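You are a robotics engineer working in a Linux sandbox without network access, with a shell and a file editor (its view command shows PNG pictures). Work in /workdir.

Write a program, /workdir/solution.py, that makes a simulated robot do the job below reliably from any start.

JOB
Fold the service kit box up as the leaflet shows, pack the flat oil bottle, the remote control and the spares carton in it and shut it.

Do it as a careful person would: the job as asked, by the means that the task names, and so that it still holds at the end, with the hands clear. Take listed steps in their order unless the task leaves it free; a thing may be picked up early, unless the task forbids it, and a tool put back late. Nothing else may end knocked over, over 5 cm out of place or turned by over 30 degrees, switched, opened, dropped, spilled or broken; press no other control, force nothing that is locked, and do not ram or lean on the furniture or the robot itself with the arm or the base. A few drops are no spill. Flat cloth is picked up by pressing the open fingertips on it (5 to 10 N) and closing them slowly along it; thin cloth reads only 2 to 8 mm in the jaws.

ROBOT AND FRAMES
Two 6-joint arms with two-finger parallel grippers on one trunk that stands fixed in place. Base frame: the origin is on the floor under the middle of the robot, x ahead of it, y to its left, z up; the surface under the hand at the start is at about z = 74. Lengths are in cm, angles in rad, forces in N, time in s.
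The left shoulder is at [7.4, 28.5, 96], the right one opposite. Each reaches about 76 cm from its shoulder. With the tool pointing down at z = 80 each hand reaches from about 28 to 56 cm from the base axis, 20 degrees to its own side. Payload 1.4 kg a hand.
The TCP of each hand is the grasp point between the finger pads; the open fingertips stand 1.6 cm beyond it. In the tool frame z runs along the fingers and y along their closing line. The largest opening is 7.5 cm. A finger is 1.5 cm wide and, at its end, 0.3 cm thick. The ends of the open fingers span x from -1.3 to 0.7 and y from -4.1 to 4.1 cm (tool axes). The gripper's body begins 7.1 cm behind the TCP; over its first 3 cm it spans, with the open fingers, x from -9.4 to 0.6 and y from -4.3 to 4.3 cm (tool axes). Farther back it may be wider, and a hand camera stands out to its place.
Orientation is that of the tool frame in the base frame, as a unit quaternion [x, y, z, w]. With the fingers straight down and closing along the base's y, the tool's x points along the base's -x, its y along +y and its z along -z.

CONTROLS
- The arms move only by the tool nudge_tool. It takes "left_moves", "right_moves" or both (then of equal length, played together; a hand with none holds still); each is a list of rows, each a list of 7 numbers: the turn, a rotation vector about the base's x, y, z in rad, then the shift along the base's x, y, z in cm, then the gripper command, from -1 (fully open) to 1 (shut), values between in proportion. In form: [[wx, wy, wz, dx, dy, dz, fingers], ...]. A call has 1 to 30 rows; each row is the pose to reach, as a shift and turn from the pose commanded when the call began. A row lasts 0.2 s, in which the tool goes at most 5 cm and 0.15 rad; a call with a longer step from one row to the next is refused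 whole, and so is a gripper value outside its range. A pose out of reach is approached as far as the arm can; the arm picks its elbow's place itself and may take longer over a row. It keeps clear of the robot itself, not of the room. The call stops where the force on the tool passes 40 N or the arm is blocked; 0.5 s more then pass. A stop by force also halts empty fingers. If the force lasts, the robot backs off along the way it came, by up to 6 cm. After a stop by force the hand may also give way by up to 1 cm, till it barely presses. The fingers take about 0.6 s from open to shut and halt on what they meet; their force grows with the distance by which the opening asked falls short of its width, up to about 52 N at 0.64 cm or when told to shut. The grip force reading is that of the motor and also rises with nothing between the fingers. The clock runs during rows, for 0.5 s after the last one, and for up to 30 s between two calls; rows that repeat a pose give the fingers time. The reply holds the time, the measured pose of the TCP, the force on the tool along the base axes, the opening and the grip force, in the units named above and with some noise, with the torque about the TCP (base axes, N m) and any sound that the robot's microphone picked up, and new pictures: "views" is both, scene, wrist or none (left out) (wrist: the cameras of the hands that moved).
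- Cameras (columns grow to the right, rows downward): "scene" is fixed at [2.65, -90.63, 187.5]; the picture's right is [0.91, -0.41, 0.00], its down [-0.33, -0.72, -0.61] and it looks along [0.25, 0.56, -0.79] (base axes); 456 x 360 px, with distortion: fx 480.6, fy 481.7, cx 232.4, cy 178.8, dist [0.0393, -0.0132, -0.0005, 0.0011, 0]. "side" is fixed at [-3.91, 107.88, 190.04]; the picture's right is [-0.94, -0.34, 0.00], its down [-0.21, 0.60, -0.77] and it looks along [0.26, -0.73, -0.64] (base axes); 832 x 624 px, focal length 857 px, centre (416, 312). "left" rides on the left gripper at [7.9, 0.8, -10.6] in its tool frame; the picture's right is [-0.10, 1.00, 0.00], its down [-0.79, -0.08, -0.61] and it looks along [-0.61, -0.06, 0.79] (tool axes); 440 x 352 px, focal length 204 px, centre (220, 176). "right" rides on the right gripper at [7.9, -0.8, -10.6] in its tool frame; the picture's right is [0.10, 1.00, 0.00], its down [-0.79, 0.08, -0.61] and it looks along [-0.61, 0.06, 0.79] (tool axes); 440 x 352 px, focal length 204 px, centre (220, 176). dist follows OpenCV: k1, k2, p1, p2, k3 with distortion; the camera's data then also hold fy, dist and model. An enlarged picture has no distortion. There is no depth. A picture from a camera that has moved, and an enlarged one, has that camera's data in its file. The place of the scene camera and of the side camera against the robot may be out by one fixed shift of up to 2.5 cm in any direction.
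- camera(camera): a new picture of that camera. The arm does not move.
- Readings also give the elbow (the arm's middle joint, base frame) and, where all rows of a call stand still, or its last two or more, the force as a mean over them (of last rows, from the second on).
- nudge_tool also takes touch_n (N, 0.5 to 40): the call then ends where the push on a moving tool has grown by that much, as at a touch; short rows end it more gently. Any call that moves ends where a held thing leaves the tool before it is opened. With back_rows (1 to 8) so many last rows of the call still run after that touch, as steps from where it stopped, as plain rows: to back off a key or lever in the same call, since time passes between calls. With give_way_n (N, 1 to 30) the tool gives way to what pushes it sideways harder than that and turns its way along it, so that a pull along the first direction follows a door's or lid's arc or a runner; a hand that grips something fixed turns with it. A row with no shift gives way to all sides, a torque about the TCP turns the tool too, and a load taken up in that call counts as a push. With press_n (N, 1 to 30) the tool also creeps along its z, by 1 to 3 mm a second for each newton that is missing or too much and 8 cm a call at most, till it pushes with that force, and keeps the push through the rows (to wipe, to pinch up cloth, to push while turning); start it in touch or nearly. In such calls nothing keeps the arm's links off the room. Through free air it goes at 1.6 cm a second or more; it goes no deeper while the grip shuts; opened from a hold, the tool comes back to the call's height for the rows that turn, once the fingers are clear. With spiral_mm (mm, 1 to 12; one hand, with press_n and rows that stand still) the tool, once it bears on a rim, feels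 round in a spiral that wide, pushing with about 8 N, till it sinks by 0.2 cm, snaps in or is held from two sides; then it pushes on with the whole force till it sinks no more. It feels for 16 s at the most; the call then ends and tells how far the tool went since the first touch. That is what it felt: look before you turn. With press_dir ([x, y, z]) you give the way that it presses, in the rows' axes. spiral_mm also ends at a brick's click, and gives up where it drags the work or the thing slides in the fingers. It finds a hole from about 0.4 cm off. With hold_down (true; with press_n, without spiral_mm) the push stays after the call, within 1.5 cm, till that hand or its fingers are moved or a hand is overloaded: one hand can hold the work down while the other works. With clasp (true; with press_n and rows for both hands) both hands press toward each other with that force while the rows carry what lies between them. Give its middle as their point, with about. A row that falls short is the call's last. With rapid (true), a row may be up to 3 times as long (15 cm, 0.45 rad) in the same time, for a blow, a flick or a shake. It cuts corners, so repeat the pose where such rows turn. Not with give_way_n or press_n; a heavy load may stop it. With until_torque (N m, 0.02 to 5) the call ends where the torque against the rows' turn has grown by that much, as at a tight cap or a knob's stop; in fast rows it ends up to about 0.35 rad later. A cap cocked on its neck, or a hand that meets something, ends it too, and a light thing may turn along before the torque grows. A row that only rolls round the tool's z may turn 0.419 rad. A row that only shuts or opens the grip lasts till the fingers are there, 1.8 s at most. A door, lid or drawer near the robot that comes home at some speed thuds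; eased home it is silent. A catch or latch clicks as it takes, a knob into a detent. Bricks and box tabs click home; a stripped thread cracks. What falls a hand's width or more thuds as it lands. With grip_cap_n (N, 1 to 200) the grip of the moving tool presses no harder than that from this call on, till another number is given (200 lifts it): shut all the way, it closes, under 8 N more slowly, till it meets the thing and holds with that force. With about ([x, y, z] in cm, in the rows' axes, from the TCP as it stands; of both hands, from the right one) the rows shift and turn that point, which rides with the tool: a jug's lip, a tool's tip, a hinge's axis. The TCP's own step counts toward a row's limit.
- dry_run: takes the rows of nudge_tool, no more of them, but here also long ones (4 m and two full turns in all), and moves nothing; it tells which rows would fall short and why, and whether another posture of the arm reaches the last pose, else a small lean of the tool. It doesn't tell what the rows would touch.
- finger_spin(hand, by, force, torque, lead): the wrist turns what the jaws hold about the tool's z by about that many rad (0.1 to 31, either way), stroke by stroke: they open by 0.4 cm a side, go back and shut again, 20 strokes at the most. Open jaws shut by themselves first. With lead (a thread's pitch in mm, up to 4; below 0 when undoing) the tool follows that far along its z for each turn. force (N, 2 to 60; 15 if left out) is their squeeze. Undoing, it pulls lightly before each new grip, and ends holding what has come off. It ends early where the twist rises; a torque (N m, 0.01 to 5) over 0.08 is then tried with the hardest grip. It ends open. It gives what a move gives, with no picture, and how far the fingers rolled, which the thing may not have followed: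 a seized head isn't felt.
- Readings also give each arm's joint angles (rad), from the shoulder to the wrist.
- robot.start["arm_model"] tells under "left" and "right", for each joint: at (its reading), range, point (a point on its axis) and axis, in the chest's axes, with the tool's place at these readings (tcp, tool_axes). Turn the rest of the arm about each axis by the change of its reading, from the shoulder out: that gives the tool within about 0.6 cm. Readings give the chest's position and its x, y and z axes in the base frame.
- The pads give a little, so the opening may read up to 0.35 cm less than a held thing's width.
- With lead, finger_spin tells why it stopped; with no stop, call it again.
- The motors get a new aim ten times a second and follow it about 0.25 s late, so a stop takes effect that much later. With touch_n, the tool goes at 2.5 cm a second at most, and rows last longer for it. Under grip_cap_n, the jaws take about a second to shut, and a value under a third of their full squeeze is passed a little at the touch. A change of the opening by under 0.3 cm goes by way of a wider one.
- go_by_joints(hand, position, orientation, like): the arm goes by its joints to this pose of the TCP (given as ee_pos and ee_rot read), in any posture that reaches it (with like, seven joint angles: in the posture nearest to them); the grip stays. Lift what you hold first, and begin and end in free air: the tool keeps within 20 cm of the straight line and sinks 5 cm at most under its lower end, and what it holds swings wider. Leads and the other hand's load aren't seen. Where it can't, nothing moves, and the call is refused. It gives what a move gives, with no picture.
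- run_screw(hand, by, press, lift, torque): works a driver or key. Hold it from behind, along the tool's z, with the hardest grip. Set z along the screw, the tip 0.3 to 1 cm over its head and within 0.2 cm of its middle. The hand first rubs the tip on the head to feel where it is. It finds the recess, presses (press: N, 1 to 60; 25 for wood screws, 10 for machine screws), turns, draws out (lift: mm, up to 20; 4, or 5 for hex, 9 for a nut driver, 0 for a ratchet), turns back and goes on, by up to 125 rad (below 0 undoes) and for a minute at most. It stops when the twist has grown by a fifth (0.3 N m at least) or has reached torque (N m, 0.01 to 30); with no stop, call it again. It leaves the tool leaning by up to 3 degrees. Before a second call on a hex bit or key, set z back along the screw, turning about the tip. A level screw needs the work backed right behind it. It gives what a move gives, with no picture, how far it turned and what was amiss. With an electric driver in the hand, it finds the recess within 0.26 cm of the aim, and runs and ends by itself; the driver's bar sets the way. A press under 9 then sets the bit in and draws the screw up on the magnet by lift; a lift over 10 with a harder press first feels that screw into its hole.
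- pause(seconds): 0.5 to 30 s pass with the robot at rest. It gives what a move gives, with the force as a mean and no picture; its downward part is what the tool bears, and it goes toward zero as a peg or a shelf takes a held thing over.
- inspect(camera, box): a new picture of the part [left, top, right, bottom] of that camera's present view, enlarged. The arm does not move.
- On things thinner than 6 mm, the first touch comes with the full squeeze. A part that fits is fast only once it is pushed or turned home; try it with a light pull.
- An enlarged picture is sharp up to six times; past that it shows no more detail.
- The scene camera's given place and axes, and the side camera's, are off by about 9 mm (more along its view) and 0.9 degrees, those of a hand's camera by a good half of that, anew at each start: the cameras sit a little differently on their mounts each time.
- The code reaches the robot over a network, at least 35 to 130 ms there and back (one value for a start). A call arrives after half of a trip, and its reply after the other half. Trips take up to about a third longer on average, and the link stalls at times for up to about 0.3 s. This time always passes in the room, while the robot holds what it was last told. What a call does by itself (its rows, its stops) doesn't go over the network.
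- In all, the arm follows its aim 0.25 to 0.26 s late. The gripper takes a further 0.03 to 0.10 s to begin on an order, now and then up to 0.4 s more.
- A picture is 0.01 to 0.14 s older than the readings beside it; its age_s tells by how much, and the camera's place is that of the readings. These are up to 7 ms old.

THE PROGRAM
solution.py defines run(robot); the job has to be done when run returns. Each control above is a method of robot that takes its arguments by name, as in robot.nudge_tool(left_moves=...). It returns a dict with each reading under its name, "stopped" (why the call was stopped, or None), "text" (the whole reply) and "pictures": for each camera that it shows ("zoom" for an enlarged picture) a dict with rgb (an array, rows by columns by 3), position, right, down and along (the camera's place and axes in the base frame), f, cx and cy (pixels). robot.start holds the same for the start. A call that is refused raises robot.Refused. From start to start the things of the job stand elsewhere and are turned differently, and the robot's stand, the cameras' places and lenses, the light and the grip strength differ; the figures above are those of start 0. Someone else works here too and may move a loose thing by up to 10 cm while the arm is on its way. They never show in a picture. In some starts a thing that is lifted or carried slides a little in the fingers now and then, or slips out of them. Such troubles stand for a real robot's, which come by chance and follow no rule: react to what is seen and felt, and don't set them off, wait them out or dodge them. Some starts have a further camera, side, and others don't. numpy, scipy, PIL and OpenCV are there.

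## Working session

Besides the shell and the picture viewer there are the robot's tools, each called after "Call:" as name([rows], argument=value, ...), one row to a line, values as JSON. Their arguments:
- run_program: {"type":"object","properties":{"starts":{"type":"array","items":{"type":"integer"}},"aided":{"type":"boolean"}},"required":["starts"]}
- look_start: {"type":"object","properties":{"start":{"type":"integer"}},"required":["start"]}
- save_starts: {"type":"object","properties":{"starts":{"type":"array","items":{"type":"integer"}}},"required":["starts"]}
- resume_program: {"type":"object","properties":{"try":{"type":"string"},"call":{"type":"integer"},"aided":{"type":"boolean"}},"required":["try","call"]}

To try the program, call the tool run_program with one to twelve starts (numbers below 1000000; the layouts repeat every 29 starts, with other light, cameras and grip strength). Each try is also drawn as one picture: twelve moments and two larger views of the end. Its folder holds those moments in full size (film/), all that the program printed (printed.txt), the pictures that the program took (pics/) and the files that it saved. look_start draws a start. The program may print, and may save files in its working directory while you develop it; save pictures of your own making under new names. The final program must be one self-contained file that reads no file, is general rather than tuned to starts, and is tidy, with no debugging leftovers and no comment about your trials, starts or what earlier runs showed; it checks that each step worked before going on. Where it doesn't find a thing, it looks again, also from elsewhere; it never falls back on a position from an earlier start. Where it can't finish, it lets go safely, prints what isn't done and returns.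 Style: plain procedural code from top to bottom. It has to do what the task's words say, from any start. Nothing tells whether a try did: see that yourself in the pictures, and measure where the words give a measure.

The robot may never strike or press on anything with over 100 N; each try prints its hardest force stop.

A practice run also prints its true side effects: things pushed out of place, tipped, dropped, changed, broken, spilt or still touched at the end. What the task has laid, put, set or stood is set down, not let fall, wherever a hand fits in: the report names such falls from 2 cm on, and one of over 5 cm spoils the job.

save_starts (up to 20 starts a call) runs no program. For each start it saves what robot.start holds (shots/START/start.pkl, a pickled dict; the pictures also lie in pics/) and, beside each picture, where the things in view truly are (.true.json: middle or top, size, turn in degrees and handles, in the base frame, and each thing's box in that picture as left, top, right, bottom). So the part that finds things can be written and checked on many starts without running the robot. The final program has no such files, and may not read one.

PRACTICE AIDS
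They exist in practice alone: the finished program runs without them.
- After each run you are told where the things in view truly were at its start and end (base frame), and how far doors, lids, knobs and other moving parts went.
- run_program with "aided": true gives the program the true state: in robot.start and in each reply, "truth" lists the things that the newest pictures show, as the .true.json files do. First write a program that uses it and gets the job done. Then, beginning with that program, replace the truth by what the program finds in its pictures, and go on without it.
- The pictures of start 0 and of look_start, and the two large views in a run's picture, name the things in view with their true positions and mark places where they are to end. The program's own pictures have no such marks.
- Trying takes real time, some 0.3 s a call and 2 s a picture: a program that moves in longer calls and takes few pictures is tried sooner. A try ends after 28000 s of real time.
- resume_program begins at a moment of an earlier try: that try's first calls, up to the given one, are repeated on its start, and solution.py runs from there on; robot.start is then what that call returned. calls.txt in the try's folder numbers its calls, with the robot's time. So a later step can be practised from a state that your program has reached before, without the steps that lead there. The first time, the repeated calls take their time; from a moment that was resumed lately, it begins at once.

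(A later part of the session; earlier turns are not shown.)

```bash
cd /workdir; cat dev/p4_fold.py
```

```text
# ---------------------------------------------------------------- sliding the box

def passage(target, share):
    """The estimates with the box part of the way to a target (x, y, turn); it turns first."""
    now = S['est']['box']
    return {**S['est'], 'box': now + (target - now) * vec(share, share, min(1.5 * share, 1))}


def crease(name):
    """A point of a panel's crease, its axis, the way the unfolded panel lies from it, and the inner normal there."""
    parent, point, axis, _ = PANELS[name]
    R, t = panel_frames(S['est'])[parent]
    return t + R @ vec(*point, 0), R @ axis, R @ cross(Z, axis), R[:, 2]


def askew(axis, out, tilt, lean, finger):
    """Fingers down across a crease: tilted over it, leaning along it, the given finger on the outside."""
    return turn(axis, tilt) @ turn(out, lean) @ tool_axes(-Z, finger * out)


def slide(target):
    """One hand presses on the base and the other on the lid, and they slide the card to the target."""
    change = target - S['est']['box']
    steps = 2 + int((np.linalg.norm(change[:2]) + 25 * abs(change[2])) / 3)

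    def way(hand, x, y, lean, swing):
        places = [origin + axes @ vec(x, y, CARD) for origin, axes in (box_frame(passage(target, k / steps)) for k in range(steps + 1))]
        goals = [aim(p, natural(hand, p, lean, 0, swing), f=-8 * Z) for p in places]
        for a, b in zip(goals, goals[1:]):
            b['f'] = b['f'] + capped(20 * (b['p'] - a['p']), 4)
        return goals

    ways = {}
    for hand, sign in zip(HANDS, (1, -1)):
        y = 21 if sign * box_dir(0, 1)[1] > 0 else -2
        xs = [x for x in (-7, -4, 0, 4, 7) if on_box(x, y)[0] > S['edge'] + 3]
        option = choose(way, (xs, (y,), (0, 0.2, 0.4, 0.6), (-0.25, 0, 0.25)),
                        lambda hand, x, y, lean, swing: 0.01 * abs(x) + 0.3 * lean ** 2 + 0.1 * abs(swing + 0.25 * sign), (hand,))[1]
        ways[hand] = way(hand, *option)
        say('slide', hand, option)
    withdraw()
    fly({hand: by_joints(hand, above(hand, ways[hand][0], 7)) for hand in HANDS})
    move(still=2, **{hand: [above(hand, way[0], 0.5), above(hand, way[0], 0.2), way[0]] for hand, way in ways.items()})
    if max(np.linalg.norm(miss(hand)) for hand in HANDS) > 1.6:
        raise Trouble('the hands did not come down on the card')
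    more = {hand: np.zeros(3) for hand in HANDS}
    for k in [*range(1, steps + 1), steps, steps, steps]:
        move(step=0.8, **{hand: {**way[k], 'f': way[k]['f'] + more[hand]} for hand, way in ways.items()}); trace('left'); trace('right')
        for hand in HANDS:
            more[hand] = capped(more[hand] - capped(0.9 * miss(hand) * vec(1, 1, 0), 2), 5)
        if k == steps and max(np.linalg.norm(miss(hand)[:2]) for hand in HANDS) < 0.5:
            break
    move(**{hand: [{'f': np.zeros(3)}, above(hand, way[-1], 7)] for hand, way in ways.items()})
    S['est']['box'] = target.copy()


def drag(target):
    """A hand takes one of the upright side walls and draws the box to the target."""
    def pose(hand, name, place, tilt, lean, finger, share, w=0.0):
        origin, axes = box_frame(passage(target, share))
        _, point, axis, _ = PANELS[name]
        return aim(origin + axes @ vec(point[0], place, 2.2), axes @ askew(axis, cross(Z, axis), tilt, lean, finger), w)

    hand, option = choose(lambda hand, *o: [pose(hand, *o, share) for share in (0, 0.5, 1)],
                          (upright_sides(), (-3, 0), (0, 0.15, 0.3), np.arange(-0.6, 0.61, 0.15), (1, -1)),
                          lambda hand, name, place, tilt, lean, finger: 0.01 * abs(place) + 0.2 * lean ** 2 + 0.5 * tilt, gap_needed=-9)
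    say('drag', hand, option)
    withdraw()
    start = pose(hand, *option, 0, 4.6)
    travel(hand, above(hand, start, 6))
    move(**{hand: start})
    move(still=4, grip_cap_n=30, **{hand: {'w': 0}})
    move(step=1.5, **{hand: [pose(hand, *option, share) for share in np.linspace(0.1, 1, 10)]}); trace(hand)
    settle(hand)
    move(still=2, grip_cap_n=200, **{hand: {'w': 3.4}})
    move(**{hand: above(hand, S['goal'][hand], 6)})
    S['est']['box'] = target.copy()


def upright_sides():
    return [name for name in ('side+', 'side-') if 68 < angle(name) < 105]


# Other work places (x, y, turn) to try in turn when a step is out of reach.
OTHER_PLACES = ((38, -7.5, 0.04), (37, -10, 0.12), (38, -6, -0.08), (35, -9, 0))


def bring(name=None):
    """Have the box at the work place; for a panel on the robot's side, with its crease over the bench."""
    target = S['place'].copy()
    if S['shifts']:
        x, y, turned = OTHER_PLACES[(S['shifts'] - 1) % len(OTHER_PLACES)]
        target = vec(min(x, target[0]), y * np.cos(target[2]), target[2] + turned * np.cos(target[2]))
    inward = 9 if name is None else 11.7 if crease(name)[2][0] < -0.5 else 7.5
    target[0] = max(target[0], S['edge'] + inward)
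    until(lambda: (np.abs(S['est']['box'] - target) < (1.2, 2.2, 0.09)).all(), None, drag if upright_sides() else slide, target)


# ---------------------------------------------------------------- folding

LENGTH = {'side': 4.82, 'wing': 4.05, 'flap': 3.92, 'inner': 4.64, 'front': 10.1}
# Force (N) at the free edge under which a crease gives way.
YIELD = {'side': 4.7, 'wing': 5.2, 'flap': 7, 'inner': 5.5, 'front': 3}
# Points on the shut fingers, from their tips in tool axes.
SHUT = np.array([(x, side * np.interp(h, (0, 3, 7), (0.25, 0.7, 2.3)), -h) for h in np.arange(0, 7, 0.25)
                 for x in np.linspace(0.5, -0.5 - 0.87 * h, 5) for side in (1, -1)])
POSTURES = ((-0.15, 0.05, 0.25, 0.45, 0.65), np.arange(-1.8, 1.9, 0.3), (-0.5, -0.25, 0, 0.25, 0.5))


def springs_back(bent):
    """The angle at which a crease comes to rest after it was bent so far."""
    return 0.63 * (bent - 12)


def raised(name):
    """The angle by which a panel's free edge stands up, as seen from its crease."""
    if name != 'front':
        return angle(name)
    R, t = panel_frames(S['est'])['inner']
    at, _, out, up = crease('front')
    edge = t + R @ vec(0, -18.3, 0) - at
    return np.arctan2(edge @ up, edge @ out) / DEG


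def break_crease(name, places):
    """One fingertip holds the flat card down inside the crease. The other finger grips the panel's cut edge,
    which sticks to it and comes up as the hand tilts over."""
    at, axis, out, up = crease(name)
    length, need = LENGTH[name.strip('+-')], YIELD[name.strip('+-')]
    inside = 6.7 - length

    def pose(place, lean, finger, tilt, w, press=0.0, share=1.0):
        tip = at + place * box_dir(*np.abs(PANELS[name][2])) - inside * out + CARD / 2 * up
        goal = aim(tip, askew(axis, out, tilt * DEG, lean, finger), w + 0.6, -finger, -press * (Z + 0.24 * out))
        return {**goal, 'w': w, 'e': share * goal['e']}

    def span(tilt):
        lift = max(0.1 + inside * np.sin(tilt * DEG), 0)
        return np.sqrt(length ** 2 - lift ** 2) + inside * np.cos(tilt * DEG)

    hand, (*option, press, top) = choose(
        lambda hand, *o: [pose(*o[:3], -2, 7.4, o[3]), pose(*o[:3], o[4], 6, o[3])],
        (places, np.arange(-0.2, 0.21, 0.05), (1, -1), (20, 17.5, 15), (30, 21)),
        lambda hand, place, lean, finger, press, top: 0.01 * abs(place - np.mean(places)) + 10 * lean ** 2 - 0.03 * press - 0.005 * top)
    say('break', name, hand, option, press, top)
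    withdraw()
    # The outer fingertip has to skim the bench: any higher it misses the edge, any lower it sticks there.
    dip = S['dip'].get(name, -2.9 + 0.7 * out @ outward(hand, at))
    shut = span(top) - 1.8
    travel(hand, above(hand, pose(*option, dip, 7.4), 6))
    for again in (True, False):
        start = pose(*option, dip, 7.4)
        move(grip_cap_n=200, **{hand: [{'f': np.zeros(3), 'w': 7.4}, above(hand, start, 0.7)]})
        settle(hand)
        move(step=0.4, **{hand: [start, pose(*option, dip, 7.4, press, 0.8)]}); trace(hand)
        if not -1.2 < miss(hand)[2] < 1.2:
            raise Trouble('the fingers did not come down on the card')
        reply = move(still=6, grip_cap_n=2.5 * need, **{hand: {**pose(*option, dip, 6.4, press, 0.8), 'w': shut}}); trace(hand, 'dip %.1f' % dip)
        width, met = reply[hand + '_grip_width'], reply[hand + '_finger_force'] > 3
        sticks = met and not 5.85 < width < 6.72
        dip = S['dip'][name] = dip + (0.8 if sticks else -0.6)
        if met and not sticks or not again:
            break
    off = np.clip(width + 0.1 - span(0), -1, 0.3)
    move(**{hand: [{**pose(*option, tilt, span(tilt) + off, press), 'w': shut} for tilt in np.linspace(0, top, 1 + top // 3)]}); trace(hand)
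    call('pause', seconds=2)
    move(step=0.7, **{hand: [pose(*option, top, OPEN, 10), pose(*option, 10, OPEN)]})
    move(grip_cap_n=200, **{hand: above(hand, pose(*option, 10, OPEN), 7)}, views=LAST); trace(hand)
    expect({'top': 10} if name == 'inner' else {name: 16})


def push_over(name, places, spots, force, upto):
    """The other hand holds the card down while a finger gets under a panel's raised edge and takes it over."""
    at, axis, out, up = crease(name)
    length, need = LENGTH[name.strip('+-')], YIELD[name.strip('+-')]
    begin, felt = raised(name), np.zeros(3)
    need *= 1 if begin < 40 else 0.4
    lap = np.clip(length * np.sin(begin * DEG) - 0.2, 0.5, 1.4)

    def pose(place, tilt, lean, finger, a, off=0.0):
        ray, normal = turn(axis, a * DEG) @ out, turn(axis, a * DEG) @ up
        if a < 90:
            tip = length * ray - CARD / 2 * normal - np.interp(a, (45, 80), (lap, 1.4)) * up + off * out
            f = need * np.clip((a - begin) / max(begin + 5, 14), 0, 1) * normal - np.interp(a, (30, 60, 90), (7.5, 3.5, 0)) * ray
        else:
            tip, f = (length - 1.4) * ray - (CARD / 2 + off) * normal, need * (1.2 if 'side' in name else 1.45) * normal
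        return aim(at + place * box_dir(*np.abs(PANELS[name][2])) + tip + felt, askew(axis, out, tilt, lean, finger),
                   6.5, finger, f * (off == 0))

    hand, option, hold = choose_pair(
        lambda hand, *o: [pose(*o, begin, 0.9), pose(*o, max(begin, 35)), pose(*o, 90), pose(*o, upto)],
        (places, (-0.06, -0.13, -0.2), np.arange(-0.6, 0.61, 0.15), (1, -1)),
        lambda hand, place, tilt, lean, finger: 0.015 * abs(place - np.mean(places)) + 0.5 * lean ** 2 + 0.3 * tilt,
        spots, force, {name: 90}, {name: upto})
    say('push', name, hand, option, 'hold', held(hold))
    withdraw()
    take_hold(OTHER[hand], hold); trace(OTHER[hand])
    felt += S['felt'].get((name, hand), 0)
    S['pushed'] = name
    start = pose(*option, begin, 1)
    travel(hand, above(hand, start, 7))
    move(**{hand: above(hand, start, 0.6)})
    settle(hand)
    if begin < 40:
        if begin < 20:
            floor = {**start, 'p': vec(*start['p'][:2], on_box(0, 0)[2] + start['p'][2] - (start['p'] + start['e'] * start['R'][:, 1])[2])}
            move(step=0.4, still=2, **{hand: {**floor, 'f': -3 * Z}}); trace(hand)
            felt[2] = np.clip(miss(hand)[2], 0, 0.6)
        edge = pose(*option, begin)
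        move(step=0.35, still=2, views=V, **{hand: [pose(*option, begin, 1), {**edge, 'f': -2 * out}, {'f': -5 * out}]}); trace(hand)
        if begin < 28:
            felt += np.clip(miss(hand) @ out, -1, 0.8) * out
            S['felt'][name, hand] = felt
        move(step=0.5, views=V, **{hand: [pose(*option, begin + more) for more in (6, 14, 24)]}); trace(hand)
    else:
        move(**{hand: start})
    last = 136 if 'side' in name else upto
    steps = [a for a in (35, 52, 68, 84, 100, 114, 126, 136, 145) if begin + (30 if begin < 40 else 5) < a < last - 3]
    push(hand, [pose(*option, a) for a in steps + [last, last]])
    for a, harder in ((140, 8), (144, 11), (upto, 13)) if upto > last else ():
        goal = pose(*option, a)
        move(step=0.5, still=3, views=V, **{hand: {**goal, 'f': harder * unit(goal['f'])}}); trace(hand)
        if np.linalg.norm(miss(hand)) > 3:
            raise Trouble('the %s hand lost its touch' % hand)
        if miss(hand) @ unit(goal['f']) > 0.8:
            break
    if upto > 100:
        call('pause', seconds=12); trace(OTHER[hand])
    back = np.linspace(upto, 0.55 * upto, 4)[1:]
    move(step=1, views=LAST, **{hand: [pose(*option, a, 0.1) for a in back] + [above(hand, pose(*option, back[-1] - 10, 1), 6)]}); trace(hand)
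    let_go(OTHER[hand])
    expect({name: springs_back(upto)})


def fold_panel(name):
    """One step toward a folded panel: off the bench if it lies flat, and else over."""
    bring(name)
    sign = 1 if '+' in name else -1
    places = {'side': (-5, -2.5, 0, 2.5, 5), 'wing': (19, 21, 23, 25), 'flap': (-3, 0, 3), 'front': (-2, 0, 2)}[name.strip('+-')]
    flat = LENGTH[name.strip('+-')] * np.sin(min(raised(name), 90) * DEG) < (1 if S.pop('pushed', None) == name else 0.5)
    if flat:
        break_crease('inner' if name == 'front' else name, places)
    elif 'side' in name:
        push_over(name, places, spots_at(-sign * vec(0, 2, 4, 5.5), (-3, 0, 3)), 22, 148)
    elif 'wing' in name:
        push_over(name, (22, 25), spots_at(sign * vec(-4, -1, 2), (14.5, 17), (2 * sign, 18), 0.02), 17, 153)
    elif name == 'flap':
        push_over(name, (-4, 0, 4), spots_at((-5, 0, 5), (19, 21), (0, 22)), 19, 92)
    else:
        push_over(name, places, spots_at((-3, 0, 3), (-1, 1, 3, 5, 7)), 22, 92)


def turn_ear(name):
    """The shut fingers go round the corner and take the ear in with them."""
    bring()
    sx, sy = (1 if '+' in name else -1), (1 if 'rear' in name else -1)
    begin, upto = angle(name), 152
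    steps = [a for a in (8, 22, 38, 58, 78, 100, 120, 138) if begin < a < upto] + [upto, upto]
    frames = {a: panel_frames(with_angles({name: a}))[name] for a in (begin, 8, 22, 38, 58, 80, 90, 100, 120, *steps)}

    def touch(R, a):
        """The fingertips' place on the blank, and from there to the point of the fingers that meets the ear."""
        share = np.clip(a / 70, 0, 1)
        place = vec(sx * (11.3 + 1.7 * share), sy * (13.1 - 1.4 * share), 0)
        points = SHUT @ R.T @ frames[a][0]
        points = points[(np.abs(place + points)[:, :2] < (14.85, 13.8)).all(1)]
        return place, points[points[:, 2].argmax()]

    def pose(hand, lean, roll, swing, a, off=0.0, force=0.0):
        R, (axes, origin) = natural(hand, on_box(sx * 10, sy * 9), lean, roll, swing), frames[a]
        place, lead = touch(R, a)
        return aim(origin + axes @ (place - (CARD / 2 + lead[2] + off) * Z), R, f=force * axes[:, 2])

    def cost(hand, lean, roll, swing):
        R = natural(hand, on_box(sx * 10, sy * 9), lean, roll, swing)
        high = max(abs(sum(touch(R, a))[0]) - 10.15 for a in (8, 22, 38))
        return 0.15 * (lean ** 2 + swing ** 2) + 0.3 * max(high - 2.3, 0) + 0.08 * touch(R, upto)[1][2]

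    hand, option, hold = choose_pair(
        lambda hand, *o: [pose(hand, *o, begin, 1.2), pose(hand, *o, 58 if begin < 58 else 100), pose(hand, *o, upto)],
        POSTURES, cost, spots_at(-sx * vec(-4, 0, 4), -sy * vec(-2, 2, 6), price=0.005), 20)
    say('ear', name, hand, option, 'hold', held(hold))
    withdraw()
    take_hold(OTHER[hand], hold)
    start = pose(hand, *option, begin, 1.2)
    travel(hand, above(hand, start, 6))
    move(**{hand: start})
    push(hand, [pose(hand, *option, a, 0, 1.5) for a in steps], most=6)
    call('pause', seconds=6)
    move(step=1, views=LAST, **{hand: [pose(hand, *option, a, 0.1) for a in (120, 90, 80)] + [above(hand, pose(hand, *option, 80), 6)]}); trace(hand)
    let_go(OTHER[hand])
    expect({name: springs_back(upto)})


def stand_up(name):
    """One fingertip holds the base down while the other finger presses a side wall upright."""
    bring(name)
    at, axis, out, up = crease(name)

    def pose(place, tilt, lean, finger, w, force=0):
        R = askew(axis, out, tilt, lean, finger)
        return aim(at + place * box_dir(0, 1) - 1.5 * out + CARD / 2 * up, R, w, -finger, -force * Z)

    hand, option = choose(lambda hand, *o: [pose(*o, 4.5, 10), above(hand, pose(*o, 4.5), 7)],
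                          ((-2, 0, 2), (0.03, 0.1, 0.2, 0.3), np.arange(-0.6, 0.61, 0.15), (1, -1)),
                          lambda hand, place, tilt, lean, finger: 0.01 * abs(place) + 0.4 * lean ** 2 + 0.3 * tilt)
    say('stand', name, hand, option)
    withdraw()
    travel(hand, above(hand, pose(*option, 5), 8))
    move(**{hand: [pose(*option, 5), pose(*option, 5, 10)]}); trace(hand)
    shut = 1.5 * np.cos(option[1]) - 4.7 * np.sin(option[1]) - 0.2
    move(step=0.5, still=4, grip_cap_n=4, **{hand: pose(*option, max(shut, 0.5), 10)}); trace(hand)
    move(step=0.7, grip_cap_n=200, **{hand: [pose(*option, 4.5, 10), pose(*option, 4.5)]})
    move(views=LAST, **{hand: above(hand, pose(*option, 4.5), 8)}); trace(hand)
    expect({name: 88})


def roll_front():
    """One finger raises the front wall and takes the inner wall over the ears; then both squeeze it home."""
    bring()
    axis, out = box_dir(-1, 0), box_dir(0, -1)
    now = vec(angle('front'), angle('top'), angle('inner'))

    def pose(place, lean, finger, angles, tilt, f, off=0.0):
        angles = np.maximum(angles, now * vec(0, 1, 1))
        R, t = panel_frames(with_angles(dict(zip(('front', 'top', 'inner'), angles))))['inner']
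        tip = t + R @ vec(place, np.interp(sum(angles), (100, 150), (-16.0, -17.0)), -CARD / 2) + off * out
        w = np.interp(sum(angles), (80, 110), (2, 5.5))
        if sum(angles) > 190:
            w = (on_box(0, -8.3) - tip) @ out / np.cos(tilt * DEG)
        return aim(tip, askew(axis, out, tilt * DEG, lean, finger), w, -finger, box_dir(0, *f))

    def straddle(place, lean, finger, y, z, tilt, w, f):
        return aim(on_box(place, y, z), askew(axis, out, tilt * DEG, lean, finger), w, -finger, box_dir(0, *f))

    def way(hand, *o):
        if now[1] + now[2] < 70:
            goals = [pose(*o, now, -25, (0, 0), 3.3), pose(*o, now, -25, (0, 0)),
                     pose(*o, (70, now[1] + 4, now[2] + 4), -22, (1.5, 0)), pose(*o, (87, now[1] + 9, now[2] + 9), -15, (3, -1)),
                     pose(*o, (90, 28, 16), -15, (4, -4)), pose(*o, (90, 52, 20), -15, (3, -6.5))]
        else:
            goals = [straddle(*o, y, 6.3, -25, 7, (f, 0)) for y, f in ((-8.5, 0), (-5, 1.5), (-2.1, 3))]
        return goals + [pose(*o, (90, 72, 22), -15, (2.5, -8)), pose(*o, (90, 90, 26), -15, (2.5, -8)),
                        pose(*o, (90, 95, 38), -12, (3, -8)), pose(*o, (90, 95, 55), -6, (3, -6))]

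    def squeeze(*o):
        return [straddle(*o, y, z, 8, w, (2, -3)) for y, z, w in ((-5.5, 2.3, 3.4), (-6.1, 2, 2.1), (-6.7, 1.9, 1.4), (-7.3, 1.9, 0.68))]

    hand, option, hold = choose_pair(lambda hand, *o: way(hand, *o)[::2] + squeeze(*o)[::3],
                                     ((-1.5, 0, 1.5), np.arange(-0.45, 0.46, 0.15), (1, -1)),
                                     lambda hand, place, lean, finger: 0.01 * abs(place) + 0.5 * lean ** 2,
                                     spots_at((-3, 0, 3), (1, 3, 5, 7)), 22)
    say('roll', hand, option, 'hold', held(hold))
    goals = way(hand, *option)
    withdraw()
    take_hold(OTHER[hand], hold); trace(OTHER[hand])
    travel(hand, above(hand, goals[0], 5))
    move(views=V, **{hand: goals[0]}); trace(hand)
    push(hand, goals[1:], gain=0.4)
    heard = ''
    for goal in squeeze(*option):
        heard += move(step=0.5, still=3, views=V, **{hand: goal})['text']; trace(hand)
    for stroke in range(3):
        if stroke and 'heard: click' not in heard:
            move(still=2, **{hand: {**straddle(*option, -7, 2, 8, 1.6, (1, 0))}})
            move(step=0.7, **{hand: straddle(*option, -7, 3, 8, 1.6, (1, 0))}); trace(hand)
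        for cap, down in ((9, 3), (12, 10), (16, 16), (20, 22), (12, 22)):
            if 'heard: click' not in heard:
                heard += move(step=0.5, still=4, grip_cap_n=cap, views=V, **{hand: {'w': 0, 'f': box_dir(0, 1, -down)}})['text']; trace(hand)
    move(still=2, grip_cap_n=200, **{hand: {'w': 3, 'f': np.zeros(3)}})
    move(views=LAST, **{hand: above(hand, S['goal'][hand], 9)}); trace(hand)
    let_go(OTHER[hand])
    expect({'front': 90, 'top': 80, 'inner': 99})


def raise_back():
    """One hand takes the flap and lifts the lid and the back wall by it."""
    bring()
    begin = max(angle('back'), 0)
    frames = {a: panel_frames(with_angles({'back': max(a, begin)}))['flap'] for a in range(0, 91, 10)}

    def pose(hand, place, lean, finger, first, top, a, w=0.0, force=0.0):
        axes, origin = frames[a]
        tilt = max(first, angle('flap') - 90 + a)
        return aim(origin + axes @ vec(place, 29.4, 0), askew(box_dir(1, 0), box_dir(0, 1), tilt * DEG, lean, finger), w,
                   f=force * turn(box_dir(1, 0), a * DEG) @ box_dir(0, 0.5, 1))

    hand, option, hold = choose_pair(
        lambda hand, *o: [pose(hand, *o, a) for a in (0, o[-1], 30)],
        ((-4, 0, 4), np.arange(-0.6, 0.61, 0.15), (1, -1), (-30, -22), (60, 70, 80, 90)),
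        lambda hand, place, lean, finger, first, top: 0.005 * abs(place) + 0.3 * lean ** 2 + 0.003 * (first - top),
        spots_at((-4, 0, 4), (-3, 0)), 16)
    say('raise', hand, option, 'hold', held(hold))
    withdraw()
    take_hold(OTHER[hand], hold)
    start, top = pose(hand, *option, 0, 4), option[-1]
    start['p'] = start['p'] + box_dir(0, 0.5, 0.6)
    travel(hand, {**start, 'p': start['p'] - 6 * start['R'][:, 2]})
    move(**{hand: start}); trace(hand)
    move(still=5, grip_cap_n=25, **{hand: pose(hand, *option, 0)}); trace(hand)
    move(step=1.2, **{hand: [pose(hand, *option, a, 0, 1.5) for a in range(10, top + 1, 10)]}); trace(hand)
    call('pause', seconds=8)
    move(step=1.2, **{hand: [pose(hand, *option, a) for a in range(top - 10, top // 2 - 5, -10)]}); trace(hand)
    move(still=2, grip_cap_n=200, **{hand: {'w': 4}})
    away = S['goal'][hand]['p'] - 5 * S['goal'][hand]['R'][:, 2]
    move(views=LAST, **{hand: [{'p': away}, {'p': away + 3 * Z}]}); trace(hand)
    let_go(OTHER[hand])
    expect({'back': 0.3 * top})
```

```bash
cd /workdir; cat dev/p5_pack.py dev/p6_job.py
```

```text
# ---------------------------------------------------------------- the things to be packed

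def footprint(name, pose, across=0.0, along=0.0):
    """Points on the bench under a thing at a pose (x, y, turn), with a border round it."""
    half = vec(ITEMS[name][0] / 2 + across, ITEMS[name][1] / 2 + along, 0)
    grid = np.array([(x, y, 0) for x in np.linspace(-1, 1, 5) for y in np.linspace(-1, 1, 7)]) * half
    return grid @ turn(Z, pose[2]).T + vec(*pose[:2], S['est']['table'][0])


def hover(hand, name, goal, heights):
    """Come down over a thing step by step and look at it each time; goal() gives the hand's goal from its pose."""
    for height in heights:
        for _ in range(3):
            before, wanted = S['items'][name], above(hand, goal(), height)
            if margin(hand, goal()) < -0.02:
                raise Trouble('the %s is out of reach' % name)
            far = np.linalg.norm(wanted['p'] - S['goal'][hand]['p']) > 8
            views = wrist_views(travel(hand, wanted, 'wrist') if far else move(views='wrist', **{hand: wanted}))
            found = find_item(name, views, before)
            if found is None:
                S['items'][name] = None
                raise Trouble('the %s is not where it was' % name)
            found[2] = before[2] + (found[2] - before[2] + np.pi / 2) % np.pi - np.pi / 2
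            S['items'][name] = found
            if np.linalg.norm(found[:2] - before[:2]) < 0.25 * height:
                break


def draw_in(name):
    """The shut fingertips press on a thing that lies far off and draw it nearer."""
    def spot(hand):
        x, y, turned = S['items'][name]
        ends = [vec(x, y, S['est']['table'][0] + ITEMS[name][2]) + way * (ITEMS[name][3] - ITEMS[name][1] / 2 - 0.7) * turn(Z, turned)[:, 1] for way in (1, -1)]
        return min(ends, key=lambda p: np.linalg.norm(p - SHOULDER[hand]))

    def way(hand, lean, roll):
        p = spot(hand)
        out = outward(hand, p)
        length = np.clip((p - SHOULDER[hand]) @ out - 43, 4, 22)
        R = natural(hand, p, lean, roll)
        return [aim(p + 0.25 * Z, R, f=-7 * Z), aim(p + 0.25 * Z - length * out, R, f=-7 * Z - 2 * out)]

    hand = 'left' if S['items'][name][1] > 0 else 'right'
    option = choose(way, (np.arange(0, 1.11, 0.1), (-1.57, -1.2, 0, 1.2, 1.57)), lambda hand, lean, roll: 0.3 * lean ** 2, (hand,))[1]
    say('draw', name, hand, option)
    withdraw()
    hover(hand, name, lambda: way(hand, *option)[0], (7, 2.5))
    first, last = way(hand, *option)
    move(**{hand: above(hand, first, 0.8)})
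    settle(hand)
    move(step=0.5, still=2, **{hand: first}); trace(hand)
    move(step=1, **{hand: [{'f': last['f']}, last]}); trace(hand)
    let_go(hand)
    S['items'][name] = S['items'][name] + (last['p'] - first['p']) * vec(1, 1, 0)
    withdraw()
    seek(name)


def grip_pose(pose, z, way, lean, w, swing=0.0):
    """Fingers across a thing that lies at a pose (x, y, turn) on a surface at height z."""
    R = tool_axes(-Z, way * turn(Z, pose[2])[:, 0]) @ turn(X, swing) @ turn(Y, lean)
    return aim(vec(*pose[:2], z + 0.45 + 0.5 * abs(lean)) + 0.6 * np.tan(lean) * unit(R[:, 0] * vec(1, 1, 0)), R, w)


def carry(name, target, z):
    """Take a thing across its width and set it down at a target (x, y, turn) on a surface at height z."""
    width = ITEMS[name][0]

    def ends(hand, first, second, lean, swing):
        return [grip_pose(S['items'][name], S['est']['table'][0], first, lean, width + 2.6, swing),
                grip_pose(target, z, second, lean, width + 1)]

    try:
        hand, option = choose(ends, ((1, -1), (1, -1), np.arange(-0.45, 0.46, 0.15), (-0.15, 0, 0.15)),
                              lambda hand, first, second, lean, swing: 0.3 * lean ** 2 + 3 * swing ** 2)
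    except OutOfReach:
        return draw_in(name)
    say('carry', name, hand, option)
    withdraw()
    hover(hand, name, lambda: ends(hand, *option)[0], (8, 2.8))
    take, put = ends(hand, *option)
    settle(hand)
    move(step=0.8, **{hand: take}); trace(hand)
    if miss(hand)[2] > 0.8:
        raise Trouble('a finger came down on the %s' % name)
    move(still=5, grip_cap_n=25, **{hand: {'w': 0}}); trace(hand)
    holds = lambda: abs(S['reply'][hand + '_grip_width'] - width + 0.15) < 0.6
    if not holds():
        raise Trouble('the fingers missed the %s' % name)
    S['carrying'], S['items'][name] = hand, None
    move(**{hand: above(hand, {**take, 'w': 0}, 3.5)})
    if holds():
        travel(hand, above(hand, {**put, 'w': 0}, 3.5)); trace(hand)
    if not holds():
        raise Trouble('the %s slipped out of the fingers' % name)
    settle(hand)
    move(step=0.8, **{hand: [{**put, 'w': 0}, {'f': -3 * Z}]}); trace(hand)
    S['carrying'], S['items'][name] = None, target.copy()
    move(still=3, grip_cap_n=200, **{hand: {'w': put['w'], 'f': np.zeros(3)}})
    views = wrist_views(move(views='wrist', **{hand: above(hand, put, 9)})); trace(hand)
    S['items'][name] = find_item(name, views, target)


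def seek(name):
    """Find a thing again: in the last pictures, or else from more and more places."""
    views = S.pop('views', [])
    for stations, least in (((), 0.55), (LOOKOUTS, 0.55), (MORE_LOOKOUTS, 0.4)):
        if stations:
            withdraw()
            views = views + look_around(stations)
        S['items'][name] = find_item(name, views, least=least)
        if S['items'][name] is not None:
            return
    raise Trouble('the %s is nowhere to be seen' % name)


def in_the_way(points, place):
    """Which of the points the blank passes over on its way to the work place, or the fingers do there."""
    hit = np.zeros(len(points), bool)
    for share in np.linspace(0, 1, 9):
        origin, axes = box_frame(passage(place, share))
        x, y, _ = ((points - origin) @ axes).T
        for half, low, high in ((15, -13.5, 13.5), (13.5, 13.5, 27), (9.8, -18.6, 32)) + ((6, -22.5, 35.5), (17.5, -15.5, 26)) * int(share):
            hit |= (np.abs(x) < half) & (y > low) & (y < high)
    return hit


def choose_place():
    """Where to work on the box: square to the robot, within both arms' reach, and with few things in the way."""
    turned = np.pi * np.round(S['est']['box'][2] / np.pi)
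    x = min(np.clip(S['edge'] + 12, 38, 42), S['far'][np.abs(MAP_Y) < 28].min() - 17)
    places = [vec(x, y * np.cos(turned), turned) for y in (-9, -11, -7, -13, -5)]
    return min(places, key=lambda place: sum(in_the_way(footprint(n, pose), place).any() for n, pose in S['items'].items()))


def free_place(name):
    """A bare part of the bench for a thing that lies in the box's way; None if it may as well stay."""
    now = S['items'][name]
    if not in_the_way(footprint(name, now), S['place']).any():
        return None
    shoulder = SHOULDER['left' if now[1] > 0 else 'right']
    others = np.vstack([footprint(n, pose) for n, pose in S['items'].items() if n != name and pose is not None] + [np.zeros(3)])
    places = [vec(x, shoulder[1] + y, turned) for x in range(24, 58, 2) for y in range(-22, 23, 2) for turned in (0, np.pi / 2)]
    places.sort(key=lambda p: abs(np.linalg.norm(p[:2] - shoulder[:2]) - 36) + 0.5 * np.linalg.norm(p[:2] - now[:2]))
    for place in places:
        points = footprint(name, place, 2, 0.5)
        cells = np.int32((points[:, :2] - (MAP_X[0], MAP_Y[0])) / 0.5)
        if (S['free'][cells[:, 0], cells[:, 1]].all() and np.linalg.norm(place[:2] - shoulder[:2]) < 52
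                and cdist(points, others).min() > 2 and not in_the_way(points, S['place']).any()):
            return place


def park(name):
    if S['items'][name] is None:
        return seek(name)
    say('park', name, free_place(name))
    carry(name, free_place(name), S['est']['table'][0])


def pack(name):
    if S['items'][name] is None:
        return seek(name)
    bring()
    carry(name, vec(*on_box(*ITEMS[name][5])[:2], S['est']['box'][2]), on_box(0, 0, CARD)[2])


def packed(name):
    if S['items'][name] is None:
        return False
    origin, axes = box_frame()
    return (np.abs((footprint(name, S['items'][name]) - origin) @ axes)[:, :2] < (10.8, 8.8)).all()


# ---------------------------------------------------------------- shutting

def lid_angles(total, flap=None):
    """The lid turned by a total angle from lying flat: first the back wall rises, then the lid bends."""
    return {'back': min(total, 90), 'lid': max(total - 90, 0), 'flap': angle('flap') if flap is None else flap}


def bear_on(frame, place, R, edge):
    """Where the shut fingers' tips are when they touch a lid panel from outside, over a place on it,
    and how far they then stand off the card."""
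    axes, origin = frame
    points = SHUT @ R.T @ axes
    lead = points[(place[1] + points[:, 1] > edge[0]) & (place[1] + points[:, 1] < edge[1]), 2].max()
    return origin + axes @ vec(*place, -CARD / 2 - lead), lead


def lower_lid(upto=145):
    """The shut fingers take the lid up and over while the other hand holds the front wall down."""
    begin = min(angle('back') + angle('lid'), upto - 1)
    frames = {a: panel_frames(with_angles(lid_angles(a)))['lid'] for a in (30, 45, 60, 75, 90, 105, 118, 130, 138, upto)}
    frames[begin] = panel_frames(S['est'])['lid']

    def pose(hand, lean, roll, swing, a, force=2.0):
        R = natural(hand, on_box(0, 5), lean, roll, swing)
        tip, lead = bear_on(frames[a], (0, np.interp(a, (20, 60, 110, 145), (26.9, 26.0, 26.0, 24))), R, (13, 28.3))
        return {**aim(tip, R, f=force * frames[a][0] @ vec(0, -np.interp(a, (30, 60), (1.5, 0)), 1)), 'lead': lead}

    hand, option, hold = choose_pair(
        lambda hand, *o: [pose(hand, *o, a) for a in (begin, 90, 118, upto)], POSTURES,
        lambda hand, lean, roll, swing: 0.15 * (lean ** 2 + swing ** 2) + 0.1 * pose(hand, lean, roll, swing, 90)['lead'],
        [(0.003 * abs(x), on_box(x, -7.95, 5.1)) for x in (-6, -3, 0, 3, 6)], 12, lid_angles(118), lid_angles(132), lid_angles(upto))
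    say('lower', hand, option, 'hold', held(hold))
    withdraw()
    take_hold(OTHER[hand], hold); trace(OTHER[hand])
    start = pose(hand, *option, begin, 0)
    start['p'] = start['p'] + box_dir(0, 4)
    travel(hand, above(hand, start, 6))
    move(**{hand: start})
    for part in ((begin, 30, 45, 60, 75), (90, 105, 118), (130, 138, upto)):
        way = [pose(hand, *option, a) for a in part if a >= begin]
        if way:
            move(step=1.2, views=V, **{hand: way}); trace(hand)
    call('pause', seconds=8)
    back_off(OTHER[hand], 6)
    expect(lid_angles(upto))
    return hand


def stand_behind(hand):
    """The shut fingers stand on the bench against the back wall, as a post. Returns their goal."""
    def post(hand, lean, roll, swing, force=0.0):
        R = natural(hand, on_box(0, 9), lean, roll, swing)
        points = SHUT @ R.T @ box_frame()[1]
        lead = [-points[(points[:, 2] > low) & (points[:, 2] < 4.9), 1].min() for low in (-9, 3.9)]
        return {**aim(on_box(0, 8.5 + lead[0], -points[:, 2].min()), R, f=force * box_dir(0, -0.2, -1)), 'lead': lead}

    card = card_balls()[0]
    card = card[card[:, 2] > on_box(0, 0, 6.5)[2]], 0.3
    posts = ranked(hand, lambda hand, *o: [post(hand, *o, 20)], POSTURES,
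                   lambda hand, *o: 0.2 * (o[0] ** 2 + o[2] ** 2) + 0.1 * post(hand, *o)['lead'][0] - 0.5 * np.diff(post(hand, *o)['lead'])[0])
    option = next((f[1] for f in posts if gap(arm_balls(hand, f[2][0]), card) > 0), None)
    if option is None:
        raise OutOfReach('there is no room behind the box')
    stand = post(hand, *option)
    say('post', option, stand['lead'], stand['R'][:, 2])
    near = lambda y, z: above(hand, {**stand, 'p': stand['p'] + box_dir(0, y)}, z)
    move(**{hand: [near(2, 14), near(2.5, 8), near(1.5, 0.6), near(0, 0.5)]})
    settle(hand)
    move(still=2, **{hand: [stand, post(hand, *option, 20)]}, views=V); trace(hand)
    S['est']['box'] = S['est']['box'] + box_dir(0, 0.2)
    return [near(0, 0), near(2, 1), near(2, 9)]


def tuck_flap(rear):
    """The front hand takes the lid over, with one fingertip on the flap and the other on the lid itself.
    It presses the flap in and leads it down behind the front wall, while the rear hand stands behind the box."""
    front, rests, now, width = OTHER[rear], angle('flap'), 90 + angle('lid'), 3.6

    def pose(hand, place, lean, finger, tilt, a, b, push=(0, 0), off=0.0):
        R, frames = askew(box_dir(1, 0), box_dir(0, -1), tilt * DEG, lean, finger), panel_frames(with_angles(lid_angles(a, b)))
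        across, (axes, origin) = -finger * width * R[:, 1], frames['flap']
        low = min((across @ -frames['lid'][0][:, 2] - CARD / 2) / np.sin(b * DEG), 2.4)
        tip = origin + axes @ vec(place, 28.27 + low, -CARD / 2 - off)
        return aim(tip + 0.5 * abs(lean) * Z, R, width, finger, box_dir(0, *push))

    def press(hand, place, lean, finger, tilt, a, force):
        R = askew(box_dir(1, 0), box_dir(0, -1), tilt * DEG, lean, finger)
        axes, origin = panel_frames(with_angles(lid_angles(a)))['lid']
        return aim(origin + axes @ vec(place, 25.2, -CARD / 2) + 0.5 * abs(lean) * Z, R, width, -finger, -force * Z)

    busy = arm_balls(rear, S['goal'][rear])
    options = ranked(front, lambda hand, *o: [pose(hand, *o, now, rests), pose(hand, *o[:3], 25, 165, 112, (5, -3)), press(hand, *o[:3], -8, 180, 10)],
                     ((-3, 0, 3), np.arange(-0.45, 0.46, 0.15), (1, -1), (25, 35, 45)),
                     lambda hand, place, lean, finger, tilt: 0.01 * abs(place) + 0.4 * lean ** 2 + 0.003 * tilt)
    option = next((f[1] for f in options if gap(arm_balls(front, f[2][0]), busy) > 1.5), None)
    if option is None:
        raise OutOfReach('the flap cannot be reached')
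    say('tuck', option)
    start = pose(front, *option, now, rests, off=2)
    move(**{front: [{**start, 'p': start['p'] + box_dir(0, -7, 1)}, {'p': start['p'] + box_dir(0, -2, 1)}]}, views=V); trace(front)
    move(step=1, **{front: [pose(front, *option, now, rests, off=1), pose(front, *option, now + 3, rests + 8, (2, -3))]}, views=V); trace(front)
    back_off(rear, 5)
    away, option = stand_behind(rear), option[:3]
    push(front, [pose(front, *option, 25, *step) for step in
                 ((150, 72, (3, -3)), (153, 90, (4, -3)), (156, 104, (5, -3)), (160, 112, (5, -3)), (164, 113, (5, -3)),
                  (168, 112, (5, -3)), (171, 106, (4, -3)))], most=14)
    peek()
    push(front, [press(front, *option, *step) for step in ((20, 173, 2), (10, 176, 2), (-2, 178, 2), (-8, 180, 2), (-8, 180, 2))], most=14)
    call('pause', seconds=10)
    peek()
    move(**{rear: away}, views=V); trace(rear)
    move(step=0.7, **{front: [{'f': np.zeros(3)}, above(front, S['goal'][front], 0.7)]}, views=V); trace(front)
    move(step=0.7, **{front: above(front, S['goal'][front], 6)}, views=V); trace(front)
    expect({'back': 90, 'lid': 90, 'flap': 90})


def shut_lid():
    bring()
    tuck_flap(lower_lid())


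# ---------------------------------------------------------------- the job

def find_everything():
    views = []
    for stations in (LOOKOUTS, MORE_LOOKOUTS, LOOKOUTS):
        withdraw()
        views += look_around(stations)
        withdraw()
        if find_blank(views[-2 * len(stations):]) and np.median(survey()) > 0.4:
            break
    else:
        raise Trouble('the flat box is not to be made out')
    map_bench(views)
    for name in ITEMS:
        S['views'] = views
        seek(name)
    observe()


def make_room():
    S['place'] = choose_place()
    say('place', S['place'], 'edge', S['edge'], 'far', S['far'].min())
    for name in ITEMS:
        until(lambda: S['items'][name] is not None and free_place(name) is None, None, park, name)


def fold_box():
    for name in sorted(('side+', 'side-'), key=lambda name: crease(name)[2][0]):
        until(lambda: angle(name) > 81, name, fold_panel, name, tries=8)
    for name in ('ear+', 'ear-', 'rear+', 'rear-'):
        until(lambda: angle(name) > 76, name, turn_ear, name)
    for name in ('side+', 'side-'):
        until(lambda: angle(name) > 84.5, name, stand_up, name)
    until(lambda: raised('front') > 30, 'front', fold_panel, 'front', tries=8)
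    for name in ('side+', 'side-'):
        until(lambda: angle(name) > 84.5, name, stand_up, name)
    until(lambda: angle('front') > 80 and angle('top') + angle('inner') > 160, 'front', roll_front)
    for name in ('rear+', 'rear-'):
        until(lambda: angle(name) > 78, name, turn_ear, name)
    for name, least in (('wing+', 84), ('wing-', 84), ('flap', 35)):
        until(lambda: angle(name) > least, name, fold_panel, name, tries=8)
    until(lambda: angle('back') + angle('lid') > 13, 'lid', raise_back)


def pack_box():
    for name in ITEMS:
        until(lambda: packed(name), None, pack, name, tries=8)


def shut_box():
    until(lambda: angle('back') > 80 and angle('back') + angle('lid') > 172, 'lid', shut_lid, tries=TRIES)


def job(robot):
    start_estimates(robot.start)
    start_arms(robot)
    steps = [('finding the box and the things', find_everything), ('making room', make_room),
             ('folding the box', fold_box), ('packing it', pack_box), ('shutting it', shut_box)]
    try:
        while steps:
            steps[0][1]()
            steps.pop(0)
        withdraw()
        print('The box is folded, packed and shut.')
    except (Trouble, GivenUp, robot.Refused) as why:
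        print('Stopped because %s. Not done: %s.' % (why, ', '.join(step[0] for step in steps)))
        say('STOPPED', why)
        release()
```

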